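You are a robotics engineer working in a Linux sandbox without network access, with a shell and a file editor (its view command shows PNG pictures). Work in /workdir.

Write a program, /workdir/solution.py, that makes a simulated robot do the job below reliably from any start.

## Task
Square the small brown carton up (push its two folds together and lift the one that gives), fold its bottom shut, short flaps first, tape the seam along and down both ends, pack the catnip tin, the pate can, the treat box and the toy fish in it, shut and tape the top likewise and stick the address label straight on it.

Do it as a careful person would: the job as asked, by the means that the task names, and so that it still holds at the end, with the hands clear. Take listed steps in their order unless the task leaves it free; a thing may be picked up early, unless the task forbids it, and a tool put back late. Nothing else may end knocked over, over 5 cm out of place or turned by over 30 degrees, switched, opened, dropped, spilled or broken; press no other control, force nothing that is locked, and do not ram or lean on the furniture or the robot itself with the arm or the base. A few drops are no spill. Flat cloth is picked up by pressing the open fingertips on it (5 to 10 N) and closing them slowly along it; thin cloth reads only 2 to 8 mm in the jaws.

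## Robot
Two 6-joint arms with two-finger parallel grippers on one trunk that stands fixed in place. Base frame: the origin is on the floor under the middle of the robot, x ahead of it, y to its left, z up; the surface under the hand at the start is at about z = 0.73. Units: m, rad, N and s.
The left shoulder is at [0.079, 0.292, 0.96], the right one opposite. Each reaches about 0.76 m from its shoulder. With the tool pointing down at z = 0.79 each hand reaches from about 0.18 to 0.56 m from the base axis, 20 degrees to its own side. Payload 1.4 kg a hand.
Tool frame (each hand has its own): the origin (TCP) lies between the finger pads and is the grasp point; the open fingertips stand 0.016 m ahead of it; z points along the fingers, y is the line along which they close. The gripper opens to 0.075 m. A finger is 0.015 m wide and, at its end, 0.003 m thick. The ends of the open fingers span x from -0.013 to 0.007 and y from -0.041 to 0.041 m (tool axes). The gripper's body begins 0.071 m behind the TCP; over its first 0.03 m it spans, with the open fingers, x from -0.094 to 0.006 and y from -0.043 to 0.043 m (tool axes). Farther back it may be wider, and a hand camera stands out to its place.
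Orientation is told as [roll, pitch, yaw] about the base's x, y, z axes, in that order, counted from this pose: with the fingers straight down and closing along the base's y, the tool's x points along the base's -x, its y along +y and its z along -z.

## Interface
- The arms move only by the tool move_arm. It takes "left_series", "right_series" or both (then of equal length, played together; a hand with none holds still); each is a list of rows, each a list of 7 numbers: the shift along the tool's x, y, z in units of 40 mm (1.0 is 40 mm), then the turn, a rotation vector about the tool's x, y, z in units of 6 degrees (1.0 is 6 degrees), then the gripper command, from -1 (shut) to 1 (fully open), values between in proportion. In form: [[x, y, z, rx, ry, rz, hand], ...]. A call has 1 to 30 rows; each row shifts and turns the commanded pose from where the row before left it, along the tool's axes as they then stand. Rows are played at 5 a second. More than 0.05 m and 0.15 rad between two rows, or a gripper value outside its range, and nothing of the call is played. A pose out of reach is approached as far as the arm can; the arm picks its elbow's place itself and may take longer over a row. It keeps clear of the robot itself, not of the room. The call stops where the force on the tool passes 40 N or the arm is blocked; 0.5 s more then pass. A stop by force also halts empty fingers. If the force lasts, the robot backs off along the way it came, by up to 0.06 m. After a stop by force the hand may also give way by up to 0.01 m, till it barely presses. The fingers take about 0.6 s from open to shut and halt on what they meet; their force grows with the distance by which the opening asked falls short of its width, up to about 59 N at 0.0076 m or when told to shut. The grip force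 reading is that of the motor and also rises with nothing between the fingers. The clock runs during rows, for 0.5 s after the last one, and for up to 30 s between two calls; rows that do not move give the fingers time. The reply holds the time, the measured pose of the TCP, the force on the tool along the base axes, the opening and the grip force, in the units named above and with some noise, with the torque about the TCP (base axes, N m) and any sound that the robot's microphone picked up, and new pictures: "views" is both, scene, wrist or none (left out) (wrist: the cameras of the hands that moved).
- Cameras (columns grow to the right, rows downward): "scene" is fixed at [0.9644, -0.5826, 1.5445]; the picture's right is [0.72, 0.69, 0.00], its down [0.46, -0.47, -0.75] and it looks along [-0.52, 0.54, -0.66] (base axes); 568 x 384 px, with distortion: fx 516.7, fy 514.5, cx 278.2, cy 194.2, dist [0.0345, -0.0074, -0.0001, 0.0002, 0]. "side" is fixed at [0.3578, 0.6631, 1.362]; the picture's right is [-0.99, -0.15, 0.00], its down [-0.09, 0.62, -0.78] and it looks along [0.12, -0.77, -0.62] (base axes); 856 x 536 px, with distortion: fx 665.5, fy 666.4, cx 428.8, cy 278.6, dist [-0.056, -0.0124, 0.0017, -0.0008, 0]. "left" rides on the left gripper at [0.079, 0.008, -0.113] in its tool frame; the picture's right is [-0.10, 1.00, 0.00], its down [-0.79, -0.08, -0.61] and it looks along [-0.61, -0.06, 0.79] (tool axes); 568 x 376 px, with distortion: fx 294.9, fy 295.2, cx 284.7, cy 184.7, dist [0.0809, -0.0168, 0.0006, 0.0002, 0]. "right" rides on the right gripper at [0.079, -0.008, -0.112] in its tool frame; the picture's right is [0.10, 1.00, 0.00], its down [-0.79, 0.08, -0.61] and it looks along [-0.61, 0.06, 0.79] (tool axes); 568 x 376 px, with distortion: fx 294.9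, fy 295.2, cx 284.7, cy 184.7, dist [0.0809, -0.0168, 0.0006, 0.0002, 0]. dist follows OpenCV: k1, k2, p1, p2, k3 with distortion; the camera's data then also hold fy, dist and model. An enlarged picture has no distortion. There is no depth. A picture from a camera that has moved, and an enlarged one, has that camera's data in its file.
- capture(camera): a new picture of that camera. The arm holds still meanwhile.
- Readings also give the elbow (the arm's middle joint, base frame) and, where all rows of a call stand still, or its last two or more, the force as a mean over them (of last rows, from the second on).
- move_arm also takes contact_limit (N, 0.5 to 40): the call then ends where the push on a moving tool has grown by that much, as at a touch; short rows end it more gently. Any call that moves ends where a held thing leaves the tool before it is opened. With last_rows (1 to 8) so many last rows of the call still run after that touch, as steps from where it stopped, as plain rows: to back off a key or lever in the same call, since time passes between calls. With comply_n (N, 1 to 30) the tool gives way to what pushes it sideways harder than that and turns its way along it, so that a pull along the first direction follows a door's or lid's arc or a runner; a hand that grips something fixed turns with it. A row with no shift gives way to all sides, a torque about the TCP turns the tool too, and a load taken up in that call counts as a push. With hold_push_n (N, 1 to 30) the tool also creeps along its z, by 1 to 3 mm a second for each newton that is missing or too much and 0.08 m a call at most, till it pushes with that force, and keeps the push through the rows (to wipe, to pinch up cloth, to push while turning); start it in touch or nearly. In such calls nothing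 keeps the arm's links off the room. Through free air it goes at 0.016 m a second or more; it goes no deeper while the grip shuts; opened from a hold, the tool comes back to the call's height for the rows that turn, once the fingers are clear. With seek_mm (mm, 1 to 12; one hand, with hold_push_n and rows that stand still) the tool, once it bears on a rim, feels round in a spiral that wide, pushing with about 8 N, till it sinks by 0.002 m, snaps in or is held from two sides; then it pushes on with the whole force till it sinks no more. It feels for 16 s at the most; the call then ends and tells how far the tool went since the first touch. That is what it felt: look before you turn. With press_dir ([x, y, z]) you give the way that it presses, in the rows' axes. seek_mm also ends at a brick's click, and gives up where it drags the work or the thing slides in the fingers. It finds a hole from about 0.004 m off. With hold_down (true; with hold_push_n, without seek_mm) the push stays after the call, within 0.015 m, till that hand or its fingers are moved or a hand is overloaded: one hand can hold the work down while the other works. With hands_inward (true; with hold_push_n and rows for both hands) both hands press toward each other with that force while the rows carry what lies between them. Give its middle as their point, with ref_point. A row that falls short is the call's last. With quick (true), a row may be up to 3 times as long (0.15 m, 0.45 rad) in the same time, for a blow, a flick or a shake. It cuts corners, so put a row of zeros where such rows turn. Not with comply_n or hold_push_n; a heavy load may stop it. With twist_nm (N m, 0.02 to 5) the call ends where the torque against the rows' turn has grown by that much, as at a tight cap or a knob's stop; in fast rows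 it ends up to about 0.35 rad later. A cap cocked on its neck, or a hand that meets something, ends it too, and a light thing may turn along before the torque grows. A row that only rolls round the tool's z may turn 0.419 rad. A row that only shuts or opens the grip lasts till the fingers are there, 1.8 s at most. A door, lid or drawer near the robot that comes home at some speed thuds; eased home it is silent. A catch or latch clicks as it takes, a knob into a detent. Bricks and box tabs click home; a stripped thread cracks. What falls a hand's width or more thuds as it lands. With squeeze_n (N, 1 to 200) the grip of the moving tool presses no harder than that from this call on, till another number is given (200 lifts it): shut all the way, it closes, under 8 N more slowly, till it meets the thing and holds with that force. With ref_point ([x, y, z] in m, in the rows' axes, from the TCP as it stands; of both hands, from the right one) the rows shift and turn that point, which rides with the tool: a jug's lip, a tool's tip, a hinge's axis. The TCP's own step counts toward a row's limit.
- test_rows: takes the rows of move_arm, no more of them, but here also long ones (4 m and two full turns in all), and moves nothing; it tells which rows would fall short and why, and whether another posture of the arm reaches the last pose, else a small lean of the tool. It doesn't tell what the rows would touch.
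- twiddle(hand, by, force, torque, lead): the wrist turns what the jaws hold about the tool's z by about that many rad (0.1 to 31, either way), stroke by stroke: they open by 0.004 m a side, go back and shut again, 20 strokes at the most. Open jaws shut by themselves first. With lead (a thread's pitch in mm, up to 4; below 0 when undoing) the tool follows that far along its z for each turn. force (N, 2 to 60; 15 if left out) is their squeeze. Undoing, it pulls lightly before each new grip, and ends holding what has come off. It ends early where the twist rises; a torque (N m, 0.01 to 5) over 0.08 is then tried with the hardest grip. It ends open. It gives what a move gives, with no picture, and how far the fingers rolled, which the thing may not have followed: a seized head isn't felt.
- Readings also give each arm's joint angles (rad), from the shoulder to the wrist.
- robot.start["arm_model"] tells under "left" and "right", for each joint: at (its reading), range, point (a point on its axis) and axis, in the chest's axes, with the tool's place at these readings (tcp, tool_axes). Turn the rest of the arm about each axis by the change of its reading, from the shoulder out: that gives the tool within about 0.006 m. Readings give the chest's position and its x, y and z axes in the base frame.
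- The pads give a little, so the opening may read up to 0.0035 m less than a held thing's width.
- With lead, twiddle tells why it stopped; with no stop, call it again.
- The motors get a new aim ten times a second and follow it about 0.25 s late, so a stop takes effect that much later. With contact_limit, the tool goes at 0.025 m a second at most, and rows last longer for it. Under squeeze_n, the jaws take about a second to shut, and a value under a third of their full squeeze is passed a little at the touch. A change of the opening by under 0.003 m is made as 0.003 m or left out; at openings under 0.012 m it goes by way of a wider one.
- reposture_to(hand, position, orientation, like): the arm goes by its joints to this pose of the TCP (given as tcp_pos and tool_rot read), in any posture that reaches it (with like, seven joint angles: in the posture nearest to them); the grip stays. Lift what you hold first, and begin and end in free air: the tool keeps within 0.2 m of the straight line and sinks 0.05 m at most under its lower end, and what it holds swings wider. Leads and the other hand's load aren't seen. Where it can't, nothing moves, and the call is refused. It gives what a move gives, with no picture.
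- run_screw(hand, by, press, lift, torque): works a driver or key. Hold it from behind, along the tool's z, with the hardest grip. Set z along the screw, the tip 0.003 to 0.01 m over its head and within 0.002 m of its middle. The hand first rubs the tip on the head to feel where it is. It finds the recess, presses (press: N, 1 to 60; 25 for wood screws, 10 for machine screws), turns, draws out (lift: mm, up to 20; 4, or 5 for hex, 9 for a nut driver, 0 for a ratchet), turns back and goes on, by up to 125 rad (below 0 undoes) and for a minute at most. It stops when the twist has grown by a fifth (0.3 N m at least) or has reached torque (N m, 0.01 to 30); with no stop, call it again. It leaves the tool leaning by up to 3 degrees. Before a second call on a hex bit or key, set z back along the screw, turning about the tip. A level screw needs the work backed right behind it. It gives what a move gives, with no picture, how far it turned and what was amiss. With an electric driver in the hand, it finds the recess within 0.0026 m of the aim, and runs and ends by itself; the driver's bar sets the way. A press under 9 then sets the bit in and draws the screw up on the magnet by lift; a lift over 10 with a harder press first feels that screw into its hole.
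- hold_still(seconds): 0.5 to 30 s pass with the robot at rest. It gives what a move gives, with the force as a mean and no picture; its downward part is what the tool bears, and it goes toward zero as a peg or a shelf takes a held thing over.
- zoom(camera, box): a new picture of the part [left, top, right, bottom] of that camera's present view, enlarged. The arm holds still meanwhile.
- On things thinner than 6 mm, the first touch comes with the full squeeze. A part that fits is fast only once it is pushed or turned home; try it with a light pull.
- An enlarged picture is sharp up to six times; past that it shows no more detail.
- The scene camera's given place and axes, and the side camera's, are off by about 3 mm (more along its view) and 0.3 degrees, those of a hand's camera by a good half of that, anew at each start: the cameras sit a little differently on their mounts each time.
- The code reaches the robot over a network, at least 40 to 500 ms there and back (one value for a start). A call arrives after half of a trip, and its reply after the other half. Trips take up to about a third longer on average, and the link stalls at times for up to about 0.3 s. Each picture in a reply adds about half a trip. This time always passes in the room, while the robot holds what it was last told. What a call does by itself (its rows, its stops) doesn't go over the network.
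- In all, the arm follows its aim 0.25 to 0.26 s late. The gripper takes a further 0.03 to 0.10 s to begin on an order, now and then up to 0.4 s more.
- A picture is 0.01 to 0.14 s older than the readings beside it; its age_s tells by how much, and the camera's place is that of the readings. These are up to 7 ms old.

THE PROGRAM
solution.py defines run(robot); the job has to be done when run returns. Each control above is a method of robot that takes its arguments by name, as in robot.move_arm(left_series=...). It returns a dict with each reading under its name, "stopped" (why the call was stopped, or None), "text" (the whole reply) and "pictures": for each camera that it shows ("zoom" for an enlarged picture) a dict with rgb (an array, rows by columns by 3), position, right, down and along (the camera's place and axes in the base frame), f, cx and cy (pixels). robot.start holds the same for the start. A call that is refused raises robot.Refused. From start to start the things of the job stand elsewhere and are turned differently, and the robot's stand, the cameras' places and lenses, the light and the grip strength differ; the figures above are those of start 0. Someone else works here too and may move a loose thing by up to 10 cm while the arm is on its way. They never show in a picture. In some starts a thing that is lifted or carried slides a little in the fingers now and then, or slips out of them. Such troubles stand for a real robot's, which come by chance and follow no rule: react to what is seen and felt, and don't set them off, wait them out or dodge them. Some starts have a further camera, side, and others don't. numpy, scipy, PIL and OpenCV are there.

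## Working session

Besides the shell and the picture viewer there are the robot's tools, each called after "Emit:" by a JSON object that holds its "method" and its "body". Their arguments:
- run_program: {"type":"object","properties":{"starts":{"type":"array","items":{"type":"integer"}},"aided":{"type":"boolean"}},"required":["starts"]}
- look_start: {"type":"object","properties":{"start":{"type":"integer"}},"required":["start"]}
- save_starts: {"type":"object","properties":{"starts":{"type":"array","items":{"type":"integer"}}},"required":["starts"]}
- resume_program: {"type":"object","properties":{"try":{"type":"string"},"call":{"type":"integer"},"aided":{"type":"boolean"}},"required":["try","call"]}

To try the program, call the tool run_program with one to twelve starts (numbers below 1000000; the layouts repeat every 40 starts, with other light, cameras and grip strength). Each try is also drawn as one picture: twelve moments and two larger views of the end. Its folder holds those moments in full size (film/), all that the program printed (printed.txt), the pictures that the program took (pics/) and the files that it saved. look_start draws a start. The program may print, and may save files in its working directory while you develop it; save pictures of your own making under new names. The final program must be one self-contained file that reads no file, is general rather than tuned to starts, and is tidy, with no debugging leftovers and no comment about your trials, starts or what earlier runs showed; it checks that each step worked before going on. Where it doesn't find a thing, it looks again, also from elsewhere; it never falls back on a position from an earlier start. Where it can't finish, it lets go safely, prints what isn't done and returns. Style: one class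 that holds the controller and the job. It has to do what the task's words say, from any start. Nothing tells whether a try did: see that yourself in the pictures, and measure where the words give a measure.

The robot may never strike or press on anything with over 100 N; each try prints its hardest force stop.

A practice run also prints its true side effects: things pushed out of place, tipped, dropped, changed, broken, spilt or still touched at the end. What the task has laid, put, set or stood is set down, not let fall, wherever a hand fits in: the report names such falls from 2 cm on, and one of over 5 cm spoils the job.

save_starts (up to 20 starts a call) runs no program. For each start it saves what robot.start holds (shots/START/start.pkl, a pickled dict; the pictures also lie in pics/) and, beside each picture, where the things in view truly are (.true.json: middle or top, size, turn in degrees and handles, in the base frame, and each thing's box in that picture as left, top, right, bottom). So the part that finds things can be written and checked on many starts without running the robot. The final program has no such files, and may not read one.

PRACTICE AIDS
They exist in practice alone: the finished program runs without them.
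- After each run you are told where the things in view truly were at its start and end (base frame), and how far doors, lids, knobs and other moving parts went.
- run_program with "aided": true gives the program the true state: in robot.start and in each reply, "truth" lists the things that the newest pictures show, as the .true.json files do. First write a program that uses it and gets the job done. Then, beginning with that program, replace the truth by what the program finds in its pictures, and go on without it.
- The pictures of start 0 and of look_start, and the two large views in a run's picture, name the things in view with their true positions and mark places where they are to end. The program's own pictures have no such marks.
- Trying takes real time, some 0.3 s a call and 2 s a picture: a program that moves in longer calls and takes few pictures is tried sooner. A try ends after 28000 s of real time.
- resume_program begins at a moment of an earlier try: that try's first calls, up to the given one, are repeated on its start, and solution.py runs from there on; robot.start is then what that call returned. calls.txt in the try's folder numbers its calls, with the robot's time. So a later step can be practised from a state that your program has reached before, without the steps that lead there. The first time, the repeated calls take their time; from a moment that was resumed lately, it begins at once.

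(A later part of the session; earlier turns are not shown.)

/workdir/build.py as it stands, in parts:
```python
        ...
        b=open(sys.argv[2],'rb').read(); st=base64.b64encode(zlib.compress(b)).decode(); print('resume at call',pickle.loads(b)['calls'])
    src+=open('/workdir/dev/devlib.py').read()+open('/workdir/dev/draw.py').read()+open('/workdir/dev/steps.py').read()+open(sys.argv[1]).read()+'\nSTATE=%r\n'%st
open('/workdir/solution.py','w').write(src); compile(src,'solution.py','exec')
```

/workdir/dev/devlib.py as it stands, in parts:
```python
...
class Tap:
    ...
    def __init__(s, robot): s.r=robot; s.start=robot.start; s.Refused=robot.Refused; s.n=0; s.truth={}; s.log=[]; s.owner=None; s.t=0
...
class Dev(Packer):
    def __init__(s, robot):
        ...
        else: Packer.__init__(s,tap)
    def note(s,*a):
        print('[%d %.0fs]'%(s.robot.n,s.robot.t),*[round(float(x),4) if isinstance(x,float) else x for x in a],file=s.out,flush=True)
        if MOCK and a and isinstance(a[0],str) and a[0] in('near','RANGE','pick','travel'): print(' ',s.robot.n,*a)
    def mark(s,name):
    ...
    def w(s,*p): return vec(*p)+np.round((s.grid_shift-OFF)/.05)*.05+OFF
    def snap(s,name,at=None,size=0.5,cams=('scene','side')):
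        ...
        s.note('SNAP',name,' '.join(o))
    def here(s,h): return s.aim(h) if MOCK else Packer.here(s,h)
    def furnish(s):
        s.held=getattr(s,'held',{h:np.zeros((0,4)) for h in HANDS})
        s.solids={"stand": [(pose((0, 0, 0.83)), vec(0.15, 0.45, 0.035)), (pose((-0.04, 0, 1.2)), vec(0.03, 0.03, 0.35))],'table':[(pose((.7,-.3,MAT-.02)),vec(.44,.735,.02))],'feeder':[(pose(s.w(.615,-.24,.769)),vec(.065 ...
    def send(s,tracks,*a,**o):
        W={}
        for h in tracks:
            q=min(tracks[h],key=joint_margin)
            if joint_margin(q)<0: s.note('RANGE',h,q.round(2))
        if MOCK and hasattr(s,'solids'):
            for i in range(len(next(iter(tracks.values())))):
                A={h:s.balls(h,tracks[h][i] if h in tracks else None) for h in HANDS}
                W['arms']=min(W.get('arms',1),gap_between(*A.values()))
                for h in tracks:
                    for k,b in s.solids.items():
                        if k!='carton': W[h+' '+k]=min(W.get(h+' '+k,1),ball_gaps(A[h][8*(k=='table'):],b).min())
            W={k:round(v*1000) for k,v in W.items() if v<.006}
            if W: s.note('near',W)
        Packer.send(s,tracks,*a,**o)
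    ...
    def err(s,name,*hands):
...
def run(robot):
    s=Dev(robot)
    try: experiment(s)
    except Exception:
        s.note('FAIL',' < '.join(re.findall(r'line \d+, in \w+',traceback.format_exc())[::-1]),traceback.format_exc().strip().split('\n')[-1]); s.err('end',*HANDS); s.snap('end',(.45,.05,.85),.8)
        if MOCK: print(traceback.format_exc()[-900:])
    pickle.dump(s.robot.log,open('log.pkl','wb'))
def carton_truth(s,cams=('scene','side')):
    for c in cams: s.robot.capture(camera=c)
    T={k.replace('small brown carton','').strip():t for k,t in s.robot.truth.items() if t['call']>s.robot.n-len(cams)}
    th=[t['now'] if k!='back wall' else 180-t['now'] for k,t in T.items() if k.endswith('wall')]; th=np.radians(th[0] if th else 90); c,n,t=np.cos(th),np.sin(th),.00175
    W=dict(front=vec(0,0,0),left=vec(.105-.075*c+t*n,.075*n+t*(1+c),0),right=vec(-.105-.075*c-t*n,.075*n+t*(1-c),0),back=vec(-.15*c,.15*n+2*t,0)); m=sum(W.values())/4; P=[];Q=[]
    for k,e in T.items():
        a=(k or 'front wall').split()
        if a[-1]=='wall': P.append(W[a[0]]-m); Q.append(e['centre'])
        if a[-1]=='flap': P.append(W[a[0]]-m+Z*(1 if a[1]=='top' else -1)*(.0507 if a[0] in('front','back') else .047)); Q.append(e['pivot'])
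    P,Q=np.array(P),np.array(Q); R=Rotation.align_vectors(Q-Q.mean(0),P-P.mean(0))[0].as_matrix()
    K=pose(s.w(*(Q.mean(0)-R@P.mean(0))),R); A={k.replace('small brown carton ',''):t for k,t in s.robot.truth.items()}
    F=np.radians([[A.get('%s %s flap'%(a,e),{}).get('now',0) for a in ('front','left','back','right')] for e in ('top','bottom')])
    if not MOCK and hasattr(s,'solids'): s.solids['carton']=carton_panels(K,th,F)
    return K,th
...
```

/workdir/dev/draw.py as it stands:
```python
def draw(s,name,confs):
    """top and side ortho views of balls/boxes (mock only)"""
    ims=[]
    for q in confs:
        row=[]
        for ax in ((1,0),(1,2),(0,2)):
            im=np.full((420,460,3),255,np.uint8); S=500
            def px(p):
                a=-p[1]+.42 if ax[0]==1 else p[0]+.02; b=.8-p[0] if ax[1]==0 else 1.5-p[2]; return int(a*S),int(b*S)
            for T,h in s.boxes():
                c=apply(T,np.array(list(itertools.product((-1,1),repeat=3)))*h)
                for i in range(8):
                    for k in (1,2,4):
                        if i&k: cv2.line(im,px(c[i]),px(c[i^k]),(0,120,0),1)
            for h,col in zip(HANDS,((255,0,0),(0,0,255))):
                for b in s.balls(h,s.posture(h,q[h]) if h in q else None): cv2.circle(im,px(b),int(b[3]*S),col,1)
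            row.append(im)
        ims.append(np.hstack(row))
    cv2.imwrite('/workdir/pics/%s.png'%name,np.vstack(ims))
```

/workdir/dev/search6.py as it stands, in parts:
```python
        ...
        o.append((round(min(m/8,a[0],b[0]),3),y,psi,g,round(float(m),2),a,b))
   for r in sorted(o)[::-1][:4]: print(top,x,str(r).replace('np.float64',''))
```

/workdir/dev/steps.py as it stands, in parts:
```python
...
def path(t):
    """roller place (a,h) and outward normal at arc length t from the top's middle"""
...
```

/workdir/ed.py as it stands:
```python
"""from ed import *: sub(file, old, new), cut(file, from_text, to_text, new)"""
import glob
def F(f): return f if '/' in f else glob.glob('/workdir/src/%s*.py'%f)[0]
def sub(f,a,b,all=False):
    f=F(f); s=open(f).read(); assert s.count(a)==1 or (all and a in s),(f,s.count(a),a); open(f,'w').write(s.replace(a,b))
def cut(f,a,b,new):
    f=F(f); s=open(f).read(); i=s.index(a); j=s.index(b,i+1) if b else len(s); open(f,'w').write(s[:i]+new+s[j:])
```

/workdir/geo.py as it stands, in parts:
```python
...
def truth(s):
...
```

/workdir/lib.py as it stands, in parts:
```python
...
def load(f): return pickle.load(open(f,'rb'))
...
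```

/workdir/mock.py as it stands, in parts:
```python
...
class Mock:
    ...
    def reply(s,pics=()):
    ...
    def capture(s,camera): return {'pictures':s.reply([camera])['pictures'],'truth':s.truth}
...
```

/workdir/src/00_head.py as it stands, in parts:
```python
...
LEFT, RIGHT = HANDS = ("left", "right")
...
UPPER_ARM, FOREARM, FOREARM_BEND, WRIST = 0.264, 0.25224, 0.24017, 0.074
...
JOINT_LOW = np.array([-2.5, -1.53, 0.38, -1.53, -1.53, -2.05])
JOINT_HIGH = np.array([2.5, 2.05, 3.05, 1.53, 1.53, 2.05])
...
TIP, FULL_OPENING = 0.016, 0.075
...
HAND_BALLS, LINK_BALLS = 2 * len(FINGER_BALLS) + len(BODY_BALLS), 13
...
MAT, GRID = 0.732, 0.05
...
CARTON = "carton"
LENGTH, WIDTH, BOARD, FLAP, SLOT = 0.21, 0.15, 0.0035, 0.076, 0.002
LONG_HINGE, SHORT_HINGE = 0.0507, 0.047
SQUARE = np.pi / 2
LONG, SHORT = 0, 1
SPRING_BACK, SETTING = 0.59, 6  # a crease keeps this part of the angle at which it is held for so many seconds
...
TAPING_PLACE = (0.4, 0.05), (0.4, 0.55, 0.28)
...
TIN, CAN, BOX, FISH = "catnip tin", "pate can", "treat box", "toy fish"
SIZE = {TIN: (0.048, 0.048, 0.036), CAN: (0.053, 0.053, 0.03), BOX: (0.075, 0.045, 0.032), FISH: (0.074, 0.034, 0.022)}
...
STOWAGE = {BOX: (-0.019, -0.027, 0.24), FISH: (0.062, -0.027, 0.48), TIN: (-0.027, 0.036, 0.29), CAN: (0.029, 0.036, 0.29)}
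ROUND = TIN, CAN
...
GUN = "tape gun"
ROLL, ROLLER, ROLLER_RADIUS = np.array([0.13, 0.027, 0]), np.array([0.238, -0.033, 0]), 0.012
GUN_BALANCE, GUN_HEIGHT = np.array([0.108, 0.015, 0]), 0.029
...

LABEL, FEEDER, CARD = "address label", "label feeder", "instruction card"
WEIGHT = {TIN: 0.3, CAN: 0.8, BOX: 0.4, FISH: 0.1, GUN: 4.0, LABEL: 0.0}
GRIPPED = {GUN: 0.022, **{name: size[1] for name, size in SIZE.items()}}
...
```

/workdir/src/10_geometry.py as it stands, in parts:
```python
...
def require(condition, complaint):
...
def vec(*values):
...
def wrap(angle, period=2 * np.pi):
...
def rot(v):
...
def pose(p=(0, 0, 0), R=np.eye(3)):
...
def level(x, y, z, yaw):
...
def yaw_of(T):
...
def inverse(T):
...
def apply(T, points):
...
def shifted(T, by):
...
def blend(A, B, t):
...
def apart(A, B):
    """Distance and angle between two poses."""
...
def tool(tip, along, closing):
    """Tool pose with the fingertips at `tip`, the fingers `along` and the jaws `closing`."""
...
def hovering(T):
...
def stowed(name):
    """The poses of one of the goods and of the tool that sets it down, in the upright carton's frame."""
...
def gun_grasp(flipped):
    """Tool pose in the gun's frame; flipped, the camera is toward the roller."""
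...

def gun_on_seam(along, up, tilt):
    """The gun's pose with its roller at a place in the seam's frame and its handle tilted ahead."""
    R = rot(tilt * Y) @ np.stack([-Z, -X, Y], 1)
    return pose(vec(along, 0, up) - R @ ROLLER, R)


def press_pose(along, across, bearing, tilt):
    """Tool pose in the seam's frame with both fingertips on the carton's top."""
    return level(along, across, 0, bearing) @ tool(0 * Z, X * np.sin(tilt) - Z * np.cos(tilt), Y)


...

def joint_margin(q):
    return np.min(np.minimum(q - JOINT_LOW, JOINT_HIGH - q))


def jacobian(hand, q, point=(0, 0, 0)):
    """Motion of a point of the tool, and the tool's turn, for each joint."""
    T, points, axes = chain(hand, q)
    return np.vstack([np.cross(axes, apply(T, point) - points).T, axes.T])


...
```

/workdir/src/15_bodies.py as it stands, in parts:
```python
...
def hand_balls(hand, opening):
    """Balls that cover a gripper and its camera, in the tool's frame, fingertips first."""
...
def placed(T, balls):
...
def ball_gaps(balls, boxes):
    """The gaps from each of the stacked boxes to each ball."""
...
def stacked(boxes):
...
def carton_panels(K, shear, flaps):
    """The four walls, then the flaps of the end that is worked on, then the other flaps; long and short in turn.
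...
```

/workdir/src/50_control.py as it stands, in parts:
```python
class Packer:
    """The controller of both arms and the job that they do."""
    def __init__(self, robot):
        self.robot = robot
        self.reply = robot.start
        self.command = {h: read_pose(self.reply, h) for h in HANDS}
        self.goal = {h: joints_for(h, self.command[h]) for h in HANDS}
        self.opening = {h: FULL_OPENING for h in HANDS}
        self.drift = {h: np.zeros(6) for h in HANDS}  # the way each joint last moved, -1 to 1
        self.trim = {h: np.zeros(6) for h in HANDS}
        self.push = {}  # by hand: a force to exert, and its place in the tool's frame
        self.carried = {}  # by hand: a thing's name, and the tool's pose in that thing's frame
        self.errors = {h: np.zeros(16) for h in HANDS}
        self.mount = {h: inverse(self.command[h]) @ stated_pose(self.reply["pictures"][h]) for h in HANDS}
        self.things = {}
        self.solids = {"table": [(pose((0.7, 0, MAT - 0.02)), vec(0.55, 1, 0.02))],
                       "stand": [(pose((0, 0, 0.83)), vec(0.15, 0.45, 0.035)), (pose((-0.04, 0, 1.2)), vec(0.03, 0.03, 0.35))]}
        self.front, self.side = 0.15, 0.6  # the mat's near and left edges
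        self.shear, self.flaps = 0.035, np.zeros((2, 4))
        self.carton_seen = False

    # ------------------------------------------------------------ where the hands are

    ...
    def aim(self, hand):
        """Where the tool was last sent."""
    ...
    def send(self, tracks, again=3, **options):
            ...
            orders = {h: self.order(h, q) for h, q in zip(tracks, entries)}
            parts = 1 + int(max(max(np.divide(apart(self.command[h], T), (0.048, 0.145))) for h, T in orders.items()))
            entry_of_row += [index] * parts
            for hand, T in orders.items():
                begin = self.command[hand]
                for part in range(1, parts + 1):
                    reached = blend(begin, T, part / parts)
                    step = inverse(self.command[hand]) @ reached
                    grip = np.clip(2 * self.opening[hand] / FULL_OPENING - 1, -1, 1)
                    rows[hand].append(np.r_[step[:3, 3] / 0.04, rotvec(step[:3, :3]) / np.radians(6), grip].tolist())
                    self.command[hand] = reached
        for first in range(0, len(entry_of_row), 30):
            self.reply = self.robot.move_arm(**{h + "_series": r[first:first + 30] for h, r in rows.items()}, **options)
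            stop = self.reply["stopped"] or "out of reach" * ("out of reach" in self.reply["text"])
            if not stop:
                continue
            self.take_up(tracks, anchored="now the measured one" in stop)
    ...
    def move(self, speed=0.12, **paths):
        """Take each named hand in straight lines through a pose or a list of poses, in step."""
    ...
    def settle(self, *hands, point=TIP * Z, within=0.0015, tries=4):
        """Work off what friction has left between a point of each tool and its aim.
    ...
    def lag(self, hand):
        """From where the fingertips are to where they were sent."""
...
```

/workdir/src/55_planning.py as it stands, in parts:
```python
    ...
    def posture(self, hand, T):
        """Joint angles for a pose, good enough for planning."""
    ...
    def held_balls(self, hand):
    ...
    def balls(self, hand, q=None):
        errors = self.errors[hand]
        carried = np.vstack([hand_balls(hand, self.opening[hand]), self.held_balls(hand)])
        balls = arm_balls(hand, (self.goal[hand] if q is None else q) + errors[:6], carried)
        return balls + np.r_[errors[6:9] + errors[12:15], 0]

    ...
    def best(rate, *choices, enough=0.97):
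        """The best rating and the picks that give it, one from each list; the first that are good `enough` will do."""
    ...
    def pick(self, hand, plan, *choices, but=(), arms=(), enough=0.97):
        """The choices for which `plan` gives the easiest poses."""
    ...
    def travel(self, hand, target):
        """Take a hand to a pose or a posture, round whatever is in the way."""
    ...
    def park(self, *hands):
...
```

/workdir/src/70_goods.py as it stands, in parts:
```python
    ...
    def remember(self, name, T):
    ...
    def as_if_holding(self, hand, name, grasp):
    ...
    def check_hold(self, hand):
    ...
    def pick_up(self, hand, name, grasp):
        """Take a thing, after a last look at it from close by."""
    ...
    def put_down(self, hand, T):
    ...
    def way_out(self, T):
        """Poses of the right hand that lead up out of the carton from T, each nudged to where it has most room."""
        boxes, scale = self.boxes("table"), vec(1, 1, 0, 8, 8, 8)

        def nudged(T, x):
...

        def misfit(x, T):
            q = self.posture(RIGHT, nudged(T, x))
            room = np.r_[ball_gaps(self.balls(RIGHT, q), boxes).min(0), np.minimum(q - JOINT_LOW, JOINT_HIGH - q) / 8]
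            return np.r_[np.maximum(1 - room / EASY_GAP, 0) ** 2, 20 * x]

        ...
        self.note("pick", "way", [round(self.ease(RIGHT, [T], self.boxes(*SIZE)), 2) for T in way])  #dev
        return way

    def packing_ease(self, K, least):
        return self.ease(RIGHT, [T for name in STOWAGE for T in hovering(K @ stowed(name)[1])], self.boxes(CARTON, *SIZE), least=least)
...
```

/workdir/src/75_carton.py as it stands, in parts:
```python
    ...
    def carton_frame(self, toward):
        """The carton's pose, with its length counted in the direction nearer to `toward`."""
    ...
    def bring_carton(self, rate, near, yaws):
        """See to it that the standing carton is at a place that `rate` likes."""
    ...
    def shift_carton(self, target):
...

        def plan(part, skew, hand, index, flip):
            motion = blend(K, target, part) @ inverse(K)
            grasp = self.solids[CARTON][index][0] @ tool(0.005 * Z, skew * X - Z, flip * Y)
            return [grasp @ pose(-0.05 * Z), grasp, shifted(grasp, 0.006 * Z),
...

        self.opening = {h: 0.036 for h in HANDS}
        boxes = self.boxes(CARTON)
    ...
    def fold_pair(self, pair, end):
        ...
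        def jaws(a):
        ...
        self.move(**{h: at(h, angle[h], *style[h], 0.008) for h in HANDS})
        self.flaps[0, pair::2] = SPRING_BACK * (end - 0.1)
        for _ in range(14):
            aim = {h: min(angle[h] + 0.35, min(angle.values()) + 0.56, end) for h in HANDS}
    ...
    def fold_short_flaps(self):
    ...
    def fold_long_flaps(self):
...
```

```bash
cd /workdir && cat > src/80_tape.py <<'EOF'

    # ------------------------------------------------------------ taping

    def take_gun(self, flipped):
        self.opening[LEFT] = 0.05
        self.pick_up(LEFT, GUN, gun_grasp(flipped))

    def lay_gun(self, T):
        """See to it that the gun lies at T."""
        def is_there():
            self.see(GUN, LEFT)
            distance, angle = apart(self.things[GUN] @ pose(ROLL), T @ pose(ROLL))
            return distance < 0.015 and angle < 0.12

        def carry():
            self.take_gun(False)
            self.put_down(LEFT, T)

        self.achieve(is_there, carry, park=False)

    def turn_gun(self):
        """Lay the gun across the mat's left edge, where the hand can grip it either way round."""
        self.opening[LEFT] = 0.05

        def rest(ahead, yaw):
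            return level(self.front + ahead, self.side - 0.065, MAT + GUN_HEIGHT, yaw) @ pose(-ROLL)

        self.gun_rest = rest(*self.pick(LEFT, lambda *p: [T for flipped in (False, True) for T in hovering(rest(*p) @ gun_grasp(flipped))],
                                        (0.08, 0.11, 0.14, 0.17), np.arange(-1.9, -0.6, 0.1), but=(GUN,), enough=0.7))
        self.lay_gun(self.gun_rest)

    def taping_plan(self, K, least=-np.inf):
        """How easily the carton at K is taped, and where the right hand holds it: first on the seam, then beside it."""
        seam, boxes = K @ SEAM, self.boxes(CARTON, GUN, *SIZE)
        _, grasp = self.carried.get(LEFT, (GUN, gun_grasp(True)))
        poses = [seam @ gun_at(run)[0] @ grasp for run in (-TAPE_RUN, -CORNER, HANDOVER, 0.03, CORNER, TAPE_RUN)]
        with self.as_if_holding(LEFT, GUN, grasp):
            ease = self.ease(LEFT, poses, boxes, least=least)
            if ease <= least:
                return ease, []
            arms = [self.balls(LEFT, self.posture(LEFT, T)) for T in poses]
        holds = []
        for opening, passing, choices in ((0.04, arms[2:], ((0, 0.03, -0.03), (-0.06,), (1.3, 1.57, 1.05), (0.8, 0.95, 0.6))),
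                                          (FULL_OPENING, arms[:3], ((0.055, 0.04), (0,), (0.8, 0.96, 1.1, 1.22), (0.8, 0.95)))):
            self.opening[RIGHT] = opening
            rating, picks = self.best(lambda least, *p: self.ease(RIGHT, [seam @ press_pose(*p)], boxes, passing, least),
                                      *choices, enough=0.8)
            ease, holds = min(ease, rating), [picks] + holds
        return ease, holds

    def taping_ease(self, K, least):
        return self.taping_plan(K, least)[0]

    def roll(self, seam, runs):
        """Roll the gun over these stations, easing off round the corners, and tell what was heard."""
        grasp, sounds = self.carried[LEFT][1], ""
        roller = apply(inverse(grasp), ROLLER)
        for run in runs:
            T, normal = gun_at(run)
            force = np.interp(abs(abs(run) - CORNER), (0.011, 0.02), (1.5, ROLLER_FORCE))
            aimed, reached = (apply(inverse(seam) @ tool_pose, roller)[1] for tool_pose in (self.aim(LEFT), self.here(LEFT)))
            self.push[LEFT] = seam[:3, :3] @ (0.5 * np.cross(Y, normal) - force * normal), roller
            self.move(0.04, left=seam @ shifted(T, np.clip(aimed - reached / 2, -0.02, 0.02) * Y) @ grasp)
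            sounds += str(self.reply.get("heard"))
            self.note("roll", round(run * 1000), (1000 * apply(inverse(seam) @ self.here(LEFT), roller)).round(), self.reply.get("heard"))  #dev
        self.check_hold(LEFT)
        return sounds

    def tape_seam(self):
        """Hold the long flaps down and run the gun up the near end, along the seam and down the far end."""
        if self.flaps[0, LONG::2].max() < 1.2:
            self.bring_carton(self.taping_ease, *TAPING_PLACE)
        if apart(self.things[GUN], self.gun_rest)[0] > 0.03:
            self.lay_gun(self.gun_rest)
        self.take_gun(True)
        seam = self.carton_frame(X) @ SEAM
        self.travel(LEFT, seam @ shifted(gun_at(-CORNER)[0], vec(-0.035, 0.07, 0.07)) @ gun_grasp(True))
        self.see_gun_in_hand()
        self.see_carton()
        require(apart(seam, self.things[CARTON] @ SEAM)[0] < 0.02, "the carton is not where it was")
        seam, grasp = self.things[CARTON] @ SEAM, self.carried[LEFT][1]
        ease, (first, second) = self.taping_plan(self.things[CARTON])
        self.note("pick", "tape", round(ease, 2), first, second)  #dev

        def hold(picks, up=0.0):
            return shifted(seam @ press_pose(*picks), up * Z)

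        def gun(run, off, up=0.0, tilt=None):
            T, normal = gun_at(run, tilt)
            return seam @ shifted(T, off * normal + up * Z) @ grasp

        across_seam = first[0], 0, 0.8, first[3]
        self.travel(RIGHT, hold(across_seam, 0.07))
        self.move(right=hold(across_seam, 0.045))
        self.push[RIGHT] = -14 * Z, TIP * Z
        self.move(0.04, right=[hold(across_seam), hold(first)])
        self.move(left=[gun(-TAPE_RUN, 0.02, 0.09), gun(-TAPE_RUN, 0.01)])
        self.err("hold", RIGHT)  #dev
        require(abs(self.lag(RIGHT)[2]) < 0.018, "the long flaps do not close")
        self.settle(LEFT, point=apply(inverse(grasp), ROLLER), within=0.003, tries=3)
        self.push[LEFT] = 2.5 * seam[:3, 0], apply(inverse(grasp), ROLLER)
        self.move(0.02, left=gun(-TAPE_RUN, 0))
        round_corner = vec(-0.02, -0.012, -0.004, 0.004, 0.012, 0.02)
        sounds = self.roll(seam, [-TAPE_RUN, -0.168, -0.153, *(round_corner - CORNER), -0.075, HANDOVER])
        require("rip" in sounds and "snap" not in sounds, "the tape does not stick")

        del self.push[RIGHT]
        self.opening[RIGHT] = 0.04
        self.move(0.08, right=[hold(first, 0.03), hold(second, 0.03)])
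        self.push[RIGHT] = -13 * Z, TIP * Z
        self.move(0.04, right=hold(second))
        self.flaps[0, LONG::2] = SQUARE
        self.remember(CARTON, self.things[CARTON])
        sounds = self.roll(seam, [-0.02, 0.01, 0.04, 0.06, 0.08, *(round_corner + CORNER), 0.153, 0.168, TAPE_RUN])
        require("snap" not in sounds, "the tape has torn")

        self.push[LEFT] = -2 * seam[:3, 0], apply(inverse(grasp), ROLLER)
        self.move(0.04, left=gun(TAPE_RUN, 0, tilt=0.35))
        self.note("cut", self.reply.get("heard"))  #dev
        del self.push[LEFT]
        self.move(0.06, left=[gun(TAPE_RUN, 0.02, tilt=0.35), gun(TAPE_RUN, 0.02, 0.09, tilt=0.35)])
        self.push.clear()
        self.move(right=hold(second, 0.05))
        self.taped = True

    def close_end(self):
        """Fold the upper end shut, short flaps first, and tape it."""
        self.fold_short_flaps()
        if self.gun_rest is None:
            self.turn_gun()
        self.fold_long_flaps()
        self.taped = False
        self.achieve(lambda: self.see_carton() and self.taped and self.see_tape(), self.tape_seam)
EOF
cat > src/90_job.py <<'EOF'

    # ------------------------------------------------------------ the job

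    def back_off(self, park=True):
        """Take the hands off what they press or pinch, set down what they carry and park them."""
        working = [h for h in HANDS if h in self.push or CARTON in self.solids
                   and ball_gaps(self.balls(h), stacked(self.solids[CARTON])).min() < 0.004]
        self.push.clear()
        if working:
            self.opening.update({h: max(self.opening[h], 0.012) for h in working})
            self.move(0.08, **{h: [self.here(h), shifted(self.here(h) @ pose(-0.02 * Z), 0.03 * Z)] for h in working})
        for hand in sorted(HANDS, key=lambda h: h in self.carried):
            if hand in self.carried:
                self.put_down(hand, self.things[self.carried[hand][0]])
            if park:
                self.park(hand)

    def achieve(self, done, act, tries=4, park=True):
        """Act until a check shows that a step is done."""
        complaint = "repeated tries had no effect"
        for _ in range(tries):
            if done():
                return
            for action in (act, lambda: self.back_off(park)):
                try:
                    action()
                except (Trouble, self.robot.Refused) as trouble:
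                    complaint = str(trouble)
                    self.troubled(complaint)  #dev
        require(done(), complaint)
EOF
python3 - <<'EOF'
from ed import *
cut('10','def gun_on_seam','def press_pose','''def gun_at(run, tilt=None):
    """The gun's pose in the seam's frame once its roller has `run` so far past the middle, and the normal there.

    The handle tilts ahead toward the far end, so that the blade keeps off the tape.
    """
    turn = np.sign(run) * np.clip((abs(run) - SEAM_END) / ROLLER_RADIUS, 0, SQUARE)
    normal = vec(np.sin(turn), 0, np.cos(turn))
    touch = vec(np.clip(run, -SEAM_END, SEAM_END), 0, min(0, SEAM_END + ROLLER_RADIUS * SQUARE - abs(run)))
    R = rot((tilt or np.interp(run, (0, 0.1), (0.1, 0.88))) * Y) @ np.stack([-Z, -X, Y], 1)
    return pose(touch + ROLLER_RADIUS * normal - R @ ROLLER, R), normal


''')
sub('00','\nLABEL, FEEDER','''
# The seam's frame lies on the middle of the closed end. The roller's way is counted from there.
SEAM = np.array([[1, 0, 0, 0], [0, 1, 0, 0], [0, 0, 1, LONG_HINGE + BOARD / 2], [0, 0, 0, 1]])
SEAM_END = LENGTH / 2 + BOARD
HANDOVER, CORNER, TAPE_RUN = -0.05, SEAM_END + ROLLER_RADIUS * SQUARE / 2, 0.18
ROLLER_FORCE = 5

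LABEL, FEEDER''')
sub('50','grip = np.clip(2 * self.opening[hand] / FULL_OPENING - 1, -1, 1)','grip = -1 if hand in self.carried else np.clip(2 * self.opening[hand] / FULL_OPENING - 1, -1, 1)')
sub('50','''        self.carton_seen = False

    # ---''','''        self.carton_seen, self.taped, self.gun_rest = False, False, None

    # ---''')
sub('55','''        carried = np.vstack([hand_balls(hand, self.opening[hand]), self.held_balls(hand)])''','''        opening = GRIPPED[self.carried[hand][0]] if hand in self.carried else self.opening[hand]
        carried = np.vstack([hand_balls(hand, opening), self.held_balls(hand)])''')
f='/workdir/dev/devlib.py'
cut(f,'    def furnish(s):','    def send(','''    def troubled(s,c):
        s.note('TROUBLE',c,' < '.join(x.split()[-1] for x in re.findall(r'line \\d+, in \\w+',traceback.format_exc())[::-1])); s.snap('trouble',(.45,.05,.85),.8,('scene',))
        s.troubles=getattr(s,'troubles',0)+1
        if s.troubles>=PATIENCE: raise KeyError('too much trouble')
    def furnish(s):
        old=dict(s.__dict__); tap=s.robot; tap.start=dict(s.reply,pictures={h:dict(position=[0,0,0],right=X,down=Y,along=Z) for h in HANDS}); Packer.__init__(s,tap)
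        for k in ('command','goal','opening','drift','trim','errors','mount'): setattr(s,k,old[k])
        s.front,s.side=s.w(.285,.425,0)[:2]; s.solids['table']=[(pose((.7,-.3,MAT-.02)),vec(.44,.735,.02))]
        for k,T in {FEEDER:level(*s.w(.615,-.24,MAT),0),LABEL:level(*s.w(.59,-.24,.807),0),CARD:level(*s.w(.705,.07,MAT),0),GUN:level(*s.w(.396,.323,.761),.035),
            TIN:level(*s.w(.368,-.196,MAT),0),CAN:level(*s.w(.418,-.288,MAT),0),BOX:level(*s.w(.448,-.195,MAT),.05),FISH:level(*s.w(.657,-.101,MAT),-.8),CARTON:pose(s.w(.46,.065,.738),np.stack([-Y,Z,-X],1))}.items(): s.remember(k,T)
        s.gun_home=s.things[GUN]; s.end='bottom'
''')
sub(f,"ball_gaps(A[h][8*(k=='table'):],b).min())","ball_gaps(A[h][12:HAND_BALLS] if k=='table' or k in GRIPPED else A[h],stacked(b)).min())")
sub(f,"('near','RANGE','pick','travel')","('near','RANGE','pick','travel','TROUBLE')")
sub(f,"OFF=vec","PATIENCE=1\nOFF=vec")
cut(f,'def carton_truth(',None,'''def truths(s,*cams):
    for c in cams: s.robot.capture(camera=c)
    return {k.replace('small brown carton','').strip():t for k,t in s.robot.truth.items() if t['call']>s.robot.n-len(cams)}
def carton_truth(s,T):
    th=[t['now'] if k!='back wall' else 180-t['now'] for k,t in T.items() if k.endswith('wall')]; th=np.radians(th[0] if th else 90); c,n,t=np.cos(th),np.sin(th),.00175
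    W=dict(front=vec(0,0,0),left=vec(.105-.075*c+t*n,.075*n+t*(1+c),0),right=vec(-.105-.075*c-t*n,.075*n+t*(1-c),0),back=vec(-.15*c,.15*n+2*t,0)); m=sum(W.values())/4; P=[];Q=[]
    for k,e in T.items():
        a=(k or 'front wall').split()
        if a[-1]=='wall': P.append(W[a[0]]-m); Q.append(e['centre'])
        if a[-1]=='flap': P.append(W[a[0]]-m+Z*(1 if a[1]=='top' else -1)*(.0507 if a[0] in('front','back') else .047)); Q.append(e['pivot'])
    P,Q=np.array(P),np.array(Q); R=Rotation.align_vectors(Q-Q.mean(0),P-P.mean(0))[0].as_matrix()
    K=pose(s.w(*(Q.mean(0)-R@P.mean(0))),R); A={k.replace('small brown carton ',''):t for k,t in s.robot.truth.items()}
    F=np.radians([[A.get('%s %s flap'%(a,e),{}).get('now',0) for a in ('front','left','back','right')] for e in ('top','bottom')])
    if s.end=='bottom': K,F=K@pose(R=rot(np.pi*Y)),F[::-1,[0,3,2,1]]
    else: th=np.pi-th; F[1]=np.pi/2
    old=s.things.get(CARTON,pose(R=np.stack([-Y,Z,-X],1)))
    if (K[2,1]<0 if th<.3 else np.trace(K[:3,:2].T@old[:3,:2])<0): K,F=K@level(0,0,0,np.pi),np.roll(F,2,axis=1)
    return K,th,F
def thing_truth(s,name,t):
    yaw=np.radians(t['yaw'])
    if name==GUN: return level(*s.w(*t['handles'][0]),yaw)
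    if name in(LABEL,): return level(*s.w(*t['centre']),yaw+np.pi/2)
    old=yaw_of(s.things[name]) if name in s.things else 0
    return level(*s.w(*t['centre'][:2],t['foot_top_z'][0]),old if name in ROUND else old+wrap(yaw+np.pi/2*(name!=FISH)-old,np.pi))
class Truthful(Dev):
    def see_carton(s):
        if not MOCK and not s.carton_seen:
            K,s.shear,s.flaps=carton_truth(s,truths(s,'scene',LEFT)); s.remember(CARTON,K); s.note('carton',K[:3,3],'yaw %.0f up %.2f shear %.0f'%(np.degrees(yaw_of(K)),K[2,2],np.degrees(s.shear)),np.degrees(s.flaps).round().astype(int).ravel())
        s.carton_seen=True; return True
    def see(s,name,hand):
        if MOCK: return
        k='red tape gun' if name==GUN else name
        for c in (hand,'scene'):
            T=truths(s,c)
            if k in T: return s.remember(name,thing_truth(s,name,T[k]))
    def see_gun_in_hand(s):
        if MOCK: return
        G=s.carried[LEFT][1]; t=truths(s,LEFT)['red tape gun']; a,b=apply(G@inverse(s.here(LEFT)),[s.w(*t['handles'][0]),s.w(*t['centre'])]); ang=-np.arctan2((b-a)[2],(b-a)[0])
        s.carried[LEFT]=GUN,inverse(pose(a*[1,0,1],rot(ang*Y)))@G; s.note('grip',np.degrees(ang),a)
    def see_tape(s): return True
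''')
sub(f,"s=Dev(robot)","s=Truthful(robot)")
sub('/workdir/build.py',"+open('/workdir/dev/steps.py').read()","")
sub('/workdir/dev/draw.py',"for T,h in s.boxes():","for T,h in zip(*s.boxes()):")
EOF
cat > dev/f1.py <<'EOF'
def experiment(s):
    s.furnish(); s.watch=()
    for n in ('clear_mat','square_up','stand_up','close_end','turn_over','pack','close_end'):
        if n=='turn_over': s.end='top'; s.carton_seen=False
        if MOCK: print(n)
        getattr(s,n)(); s.mark(n+s.end[0])
    s.lay_gun(s.gun_home); s.park(LEFT); s.mark('all')
EOF
python3 build.py dev/f1.py runs/009_start0/ck_cal.pkl && time python3 mock.py | sed 's/np.float64//g' | cut -c1-170
```

```text
resume at call 39
clear_mat
  39 pick catnip tin right 0.57 (0, 0, 0, (2.443460952792061))
  39 pick spot 1 [ 0.329 -0.46 ] 0
  44 TROUBLE the catnip tin is not in the hand check_hold < pick_up < set_aside < achieve
 the hand

During handling of the above exception, another exception occurred:

Traceback (most recent call last):
  File "/workdir/solution.py", line 1686, in run
    try: experiment(s)
         ~~~~~~~~~~^^^
  File "/workdir/solution.py", line 1755, in experiment
    getattr(s,n)(); s.mark(n+s.end[0])
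    ~~~~~~~~~~~~^^
  File "/workdir/solution.py", line 980, in clear_mat
    self.achieve(lambda: self.is_aside(name), lambda: self.set_aside(name), tries=6, park=False)
    ~~~~~~~~~~~~^^^^^^^^^^^^^^^^^^^^^^^^^^^^^^^^^^^^^^^^^^^^^^^^^^^^^^^^^^^^^^^^^^^^^^^^^^^^^^^^
  File "/workdir/solution.py", line 1597, in achieve
    self.troubled(complaint)  #dev
    ~~~~~~~~~~~~~^^^^^^^^^^^
  File "/workdir/solution.py", line 1657, in troubled
    if s.troubles>=PATIENCE: raise KeyError('too much trouble')
                             ^^^^^^^^^^^^^^^^^^^^^^^^^^^^^^^^^^
KeyError: 'too much trouble'

mock ok 10 calls 8 s
real	0m0.792s
user	0m0.772s
sys	0m0.090s
```

```bash
cd /workdir && python3 - <<'EOF'
from ed import *
sub('/workdir/dev/devlib.py',"    def here(s,h):","    def jaws(s,h): return .05 if MOCK else Packer.jaws(s,h)\n    def roll(s,*a): return Packer.roll(s,*a)+'rip'*MOCK\n    def here(s,h):")
sub('/workdir/dev/devlib.py',"    def note(s,*a):\n","    def note(s,*a):\n        a=[[round(float(y),2) if isinstance(y,float) else y for y in x] if isinstance(x,(list,tuple)) else x for x in a]\n")
EOF
python3 build.py dev/f1.py runs/009_start0/ck_cal.pkl && time python3 mock.py | cut -c1-150 | grep -v '^    \|^  File'; wc -l src/*
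```

```text
resume at call 39
clear_mat
  39 pick catnip tin right 0.57 [0, 0, 0, 2.44]
  39 pick spot 1 [ 0.329 -0.46 ] 0
  49 pick pate can right 1 [0, 0, 0, 1.4]
  49 pick spot 0.59 [ 0.419 -0.46 ] 0
  59 pick treat box right 1 [0, 0, -0.2, 3.14]
  59 pick spot 0.67 [ 0.329 -0.37 ] 0
  69 pick toy fish right 0.63 [0, 0.4, 0.2, 0.0]
  69 pick spot 0.57 [ 0.329 -0.58 ] -1
square_up
  80 pick flat place 1 [(np.float64(0.42900000000000005), np.float64(-0.01999999999999999)), -1.77]
  80 pick drag ['left', 'right'] [0.454 0.061 0.738] [-0.055 -0.08   0.   ] [-11.459 -11.459]
stand_up
  119 pick tip up 1 [0.6, 1.35, 0.45, 1] left
close_end
  133 pick place 1 [0.409 0.   ] 1.5707963267948966 now 1
  133 pick left 1 [0.75, 0.15]
  133 pick right 1 [0.75, 0.15]
  146 pick place 1 [0.409 0.   ] 1.5707963267948966 now 1
  146 pick left 1 [0.3, 0.1]
  146 pick right 1 [0.3, 0.1]
  158 pick left 0.7 [0.08, -1.5]
  168 pick place 0.82 [0.409 0.04 ] 0.4 now -4.32
  168 pick shift 1 [1, 0.6, 'right', 6, 1]
  176 pick left 1 [0.75, 0.15]
  176 pick right 1 [0.75, 0.35]
  180 near {'arms': -1}
  188 pick place 0.82 [0.409 0.04 ] 0.4 now 0.82
  194 pick tape 0.82 [0.06, 0, 1.1, 0.95] [0, -0.06, 1.3, 0.95]
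turn_over
  238 pick left 1 [0.75, 0.6, 0.5]
  238 pick right 0.76 [0.75, 0.3, 0.9]
  248 pick tip up 1 [0.6, 1.35, 0.45, 1] left
pack
  261 pick place 1 [ 0.389 -0.06 ] -0.9 now -5.39
  261 pick shift 1 [1, 0.3, 'left', 6, 1]
  273 pick way [-1.3, -0.99, 0.58, 0.82, 0.86, 1, 0.82, 0.65, 0.62, 0.61, 0.6]
  283 pick place 1 [ 0.389 -0.06 ] -0.9 now 1
  289 pick way [-1.19, -1.19, 0.43, 0.8, 0.84, 0.87, 0.89, 0.9, 0.91, 0.93, 0.67, 0.62]
  295 near {'right treat box': 2}
  299 pick place 1 [ 0.389 -0.06 ] -0.9 now 1
  305 pick way [-0.26, -0.06, 0.4, 0.65, 0.72, 0.8, 0.85, 0.87, 0.92, 1, 1]
  315 pick place 1 [ 0.389 -0.06 ] -0.9 now 1
  321 pick way [-0.36, -0.05, 0.6, 0.7, 0.74, 0.78, 0.83, 0.87, 0.9, 1, 1]
close_end
  332 pick place 1 [0.409 0.   ] 1.5707963267948966 now 1
  332 pick shift 0.36 [1, 0, 'right', 6, 1]
  339 pick left 1 [0.75, 0.15]
  339 pick right 1 [0.75, 0.15]
  352 pick place 1 [0.409 0.   ] 1.5707963267948966 now 1
  352 pick left 1 [0.3, 0.1]
  352 pick right 1 [0.3, 0.1]
  364 pick place 0.82 [0.409 0.04 ] 0.4 now -4.86
  364 pick shift 0.46 [1, 0.3, 'right', 6, 1]
  369 RANGE right [ 0.91  1.06  0.35  1.52 -0.12  0.5 ]
  371 pick left 1 [0.75, 0.15]
  371 pick right 1 [0.75, 0.35]
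  374 near {'arms': 5}
  375 near {'arms': -1}
  383 pick place 0.82 [0.409 0.04 ] 0.4 now 0.82
  390 pick tape 0.82 [0.06, 0, 1.1, 0.95] [0, -0.06, 1.3, 0.95]
mock ok 406 calls 942 s
   99 src/00_head.py
  270 src/10_geometry.py
   68 src/15_bodies.py
  102 src/20_pictures.py
  159 src/50_control.py
  112 src/55_planning.py
   42 src/60_looking.py
  180 src/70_goods.py
  403 src/75_carton.py
  133 src/80_tape.py
   30 src/90_job.py
 1598 total
real	0m10.206s
user	0m10.246s
sys	0m0.063s
```

```bash
cd /workdir && cat > /tmp/a.py <<'EOF'
import sys; sys.path.insert(0,'/workdir')
from lib import *
B=stacked(carton_panels(np.eye(4),np.pi/2,[[0]*4,[np.pi/2]*4]))
for n in STOWAGE:
    g=ball_gaps(placed(stowed(n)[1],hand_balls(RIGHT,GRIPPED[n])),B); print(n,(g.min(1)*1000).round(),g.argmin(1))
ck=load('/tmp/mock/ck_packt.pkl'); print(np.degrees(ck['flaps']),np.degrees(ck['shear']))
EOF
python3 /tmp/a.py
```

```text
treat box [ 2.  6. 34. 70.  3.  5. 34. 11. 13. 44. 14. 12.] [20 23 19 31 20 23 19 31  0  6  0  0]
toy fish [-2. 36. 35. 33.  4.  6. 37. 15.  7.  3. 11. 27.] [21  0 18 23 19 31 18 28  1  1  1 17]
catnip tin [30. 10.  5. 69. 27.  9.  5. 10. 20. 48. 16. 12.] [18 23 14 31 28 28 14 31  1  7  1  1]
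pate can [30. 69.  2. 12. 27.  8.  3. 10. 14.  6.  9. 45.] [19 31 15 23 28 31 15 28  0  0  0 16]
[[ 0.     0.     0.     0.   ]
 [90.    93.965 90.    93.965]] 99.78590868168476
```

```bash
cd /workdir && python3 - <<'EOF'
from ed import *
sub('75',"        self.flaps[0, pair::2] = SPRING_BACK * (end - 0.1)\n","        self.shear, self.flaps[0, pair::2] = SQUARE, SPRING_BACK * (end - 0.1)\n")
cut('75',"            motion = blend(K, target, part) @ inverse(K)\n","        self.opening = {h: 0.036",'''            grasp = inverse(K) @ self.solids[CARTON][index][0] @ tool(0.005 * Z, skew * X - Z, flip * Y)
            way = [blend(K, target, step) @ grasp for step in np.linspace(0, part, 5)]
            return [way[0] @ pose(-0.05 * Z), way[0], *(shifted(T, 0.006 * Z) for T in way), way[-1], way[-1] @ pose(-0.05 * Z)]

''')
EOF
python3 build.py dev/f1.py runs/009_start0/ck_cal.pkl && python3 mock.py | cut -c1-150 | grep 'RANGE\|way\|TROUBLE\|ok'
```

```text
resume at call 39
  272 pick way [-1.24, -0.96, 0.58, 0.84, 0.89, 1, 0.85, 0.66, 0.62, 0.61, 0.6]
  288 pick way [-1.14, -1.14, 0.44, 0.81, 0.88, 0.92, 0.93, 0.93, 0.94, 0.97, 0.7, 0.62]
  304 pick way [-0.22, -0.01, 0.42, 0.67, 0.74, 0.81, 0.85, 0.88, 0.93, 1, 1]
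  320 pick way [-0.32, -0.08, 0.61, 0.73, 0.76, 0.8, 0.84, 0.87, 0.91, 1, 1]
  334 RANGE left [-0.58  1.24  0.13  1.49 -0.23  1.  ]
  336 RANGE left [-0.56  1.27 -0.1   1.7  -0.24  1.01]
  337 RANGE left [-0.54  1.18 -0.01  1.68 -0.25  1.05]
mock ok 405 calls 942 s
```

Emit:
{"method": "resume_program", "body": {"try": "009_start0", "call": 39, "aided": true}}

```text
start 0: the program ran to its end; ended at 117 s after 33 calls; force stops 0; side effects: none; picture: runs/053_start0/film.png
truly, at the start (base frame, m): small brown carton middle [0.46, 0.14, 0.734], turned -90.0 degrees; catnip tin middle [0.368, -0.196, 0.75], turned 91.0 degrees; small brown carton inside top [0.415, 0.14, 0.81], turned -90.0 degrees; pate can middle [0.418, -0.288, 0.747], turned -147.0 degrees; treat box middle [0.448, -0.195, 0.748], turned -87.0 degrees; toy fish middle [0.657, -0.101, 0.743], turned -46.0 degrees; address label middle [0.59, -0.24, 0.807], turned -90.0 degrees; small brown carton left bottom flap middle [0.375, 0.17, 0.74], turned to 0.0 degrees (shut 90.0, open 0.0); small brown carton front bottom flap middle [0.371, 0.14, 0.734], turned to 0.0 degrees (shut 90.0, open 0.0); small brown carton left wall middle [0.46, 0.17, 0.74], turned to 2.0 degrees (shut 90.0, open 0.0); small brown carton back bottom flap middle [0.371, -0.01, 0.743], turned to 0.0 degrees (shut 90.0, open 0.0); small brown carton left top flap middle [0.545, 0.17, 0.74], turned to 0.0 degrees (shut 90.0, open 0.0); small brown carton front top flap middle [0.549, 0.14, 0.734], turned to 0.0 degrees (shut 90.0, open 0.0); small brown carton back wall middle [0.46, -0.01, 0.743], turned to 178.0 degrees (shut 90.0, open 0.0); small brown carton right bottom flap middle [0.375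, -0.04, 0.736], turned to -0.0 degrees (shut 90.0, open 0.0); red tape gun middle [0.489, 0.344, 0.761], turned 2.0 degrees
truly, at the end (base frame, m): small brown carton middle [0.46, 0.14, 0.734], turned -90.0 degrees; catnip tin middle [0.33, -0.457, 0.748], turned 90.0 degrees; small brown carton inside top [0.415, 0.14, 0.81], turned -90.0 degrees; pate can middle [0.42, -0.458, 0.745], turned -148.0 degrees; treat box middle [0.357, -0.172, 0.748], turned -87.0 degrees; toy fish middle [0.657, -0.101, 0.743], turned -46.0 degrees; address label middle [0.59, -0.24, 0.807], turned -90.0 degrees; small brown carton left bottom flap middle [0.375, 0.17, 0.74], turned to 0.0 degrees (shut 90.0, open 0.0); small brown carton left wall middle [0.46, 0.17, 0.74], turned to 2.0 degrees (shut 90.0, open 0.0); small brown carton front bottom flap middle [0.371, 0.14, 0.734], turned to 0.0 degrees (shut 90.0, open 0.0); small brown carton right wall middle [0.46, -0.04, 0.736], turned to 2.0 degrees (shut 90.0, open 0.0); small brown carton right bottom flap middle [0.375, -0.04, 0.736], turned to -0.0 degrees (shut 90.0, open 0.0); label feeder middle [0.616, -0.24, 0.769], turned -90.0 degrees; small brown carton back wall middle [0.46, -0.01, 0.743], turned to 178.0 degrees (shut 90.0, open 0.0); small brown carton right top flap middle [0.545, -0.04, 0.736], turned to -0.0 degrees (shut 90.0, open 0.0); small brown carton left top flap middle [0.545, 0.17, 0.74], turned to 0.0 degrees (shut 90.0, open 0.0)
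truly, parts that move: small brown carton left bottom flap turns from 90 (shut) to 0 (open) degrees: 0 at the start, 0 to 0 on the way, 0 at the end; small brown carton front bottom flap turns from 90 (shut) to 0 (open) degrees: 0 at the start, 0 to 0 on the way, 0 at the end; small brown carton left wall turns from 90 (shut) to 0 (open) degrees: 2 at the start, 2 to 2 on the way, 2 at the end; small brown carton back bottom flap turns from 90 (shut) to 0 (open) degrees: 0 at the start, 0 to 0 on the way, 0 at the end; small brown carton left top flap turns from 90 (shut) to 0 (open) degrees: 0 at the start, 0 to 0 on the way, 0 at the end; small brown carton front top flap turns from 90 (shut) to 0 (open) degrees: 0 at the start, 0 to 0 on the way, 0 at the end; small brown carton back wall turns from 90 (shut) to 0 (open) degrees: 178 at the start, 178 to 178 on the way, 178 at the end; small brown carton right bottom flap turns from 90 (shut) to 0 (open) degrees: -0 at the start, -0 to -0 on the way, -0 at the end
```

```bash
cd /workdir && cut -c1-160 runs/053_start0/notes.txt | head -8; python3 - <<'EOF'
from ed import *
cut('10','def joint_margin','def jacobian','''def joint_margins(q):
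    """How far each joint is from its limits. Near full stretch the elbow counts by the reach that is left."""
    margins = np.minimum(q - JOINT_LOW, JOINT_HIGH - q)
    bend = q[2] - FOREARM_BEND
    margins[2] = min(margins[2], bend * abs(bend) - (JOINT_LOW[2] - FOREARM_BEND) ** 2)
    return margins


def joint_margin(q):
    return joint_margins(q).min()


''')
sub('70',"np.minimum(q - JOINT_LOW, JOINT_HIGH - q) / 8","joint_margins(q) / 8")
sub('70','''        return way

''','''        g = ball_gaps(self.balls(RIGHT, self.posture(RIGHT, way[0])), stacked(self.solids[CARTON])); self.note("pick", (g.min(1) * 1000).round(), g.argmin(1), np.degrees(self.flaps).ravel())  #dev
        return way

''')
EOF
python3 build.py dev/f1.py runs/009_start0/ck_cal.pkl && python3 mock.py | cut -c1-220 | grep -A1 'RANGE\|way\|TROUBLE\|ok' | head -8
```

```text
[39 0s] pick catnip tin right 0.57 [0, 0, 0, 2.44]
[39 0s] pick spot 1 [ 0.329 -0.46 ] 0
[53 93s] pick pate can right 1 [0, 0, 0, 1.4]
[53 93s] pick spot 0.59 [ 0.419 -0.46 ] 0
[65 111s] pick treat box right 1 [0, 0, -0.2, 3.14]
[65 111s] pick spot 0.67 [ 0.329 -0.37 ] 0
[67 116s] TROUBLE the treat box is not where it was require < pick_up < set_aside < achieve
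[69 116s] SNAP trouble bw=178 fb=0 lb=0 lt=0 lw=2 rb=-0 rt=-0 rw=2
resume at call 39
  272 pick way [-1.24, -0.96, 0.58, 0.84, 0.89, 1, 0.85, 0.66, 0.62, 0.61, 0.6]
  272 pick [  2.   6.  34.  49.   3.  -7. -25.  11.   3.  12.   9.  -1.] [20 23 19 32 20 43 43 31 34 40 34 33] [ 0.     0.     0.     0.    90.    93.965 90.    93.965]
--
  288 pick way [-1.14, -1.14, 0.44, 0.81, 0.88, 0.92, 0.93, 0.93, 0.94, 0.97, 0.7, 0.62]
  288 pick [ -2.   6.   5.  26.   4.   6. -23.  10.   3.  -1.  11.  23.] [21 34 43 43 19 31 43 43 39 32  1 17] [ 0.     0.     0.     0.    90.    93.965 90.    93.965]
--
  304 pick way [-0.22, -0.01, 0.42, 0.67, 0.74, 0.81, 0.85, 0.88, 0.93, 1, 1]
  304 pick [30. 10. -0. 44. 27.  2. -4. 10. 12. 24. -1.  0.] [18 23 37 39 28 41 41 31 34 32 34 36] [ 0.     0.     0.     0.    90.    93.965 90.    93.965]
```

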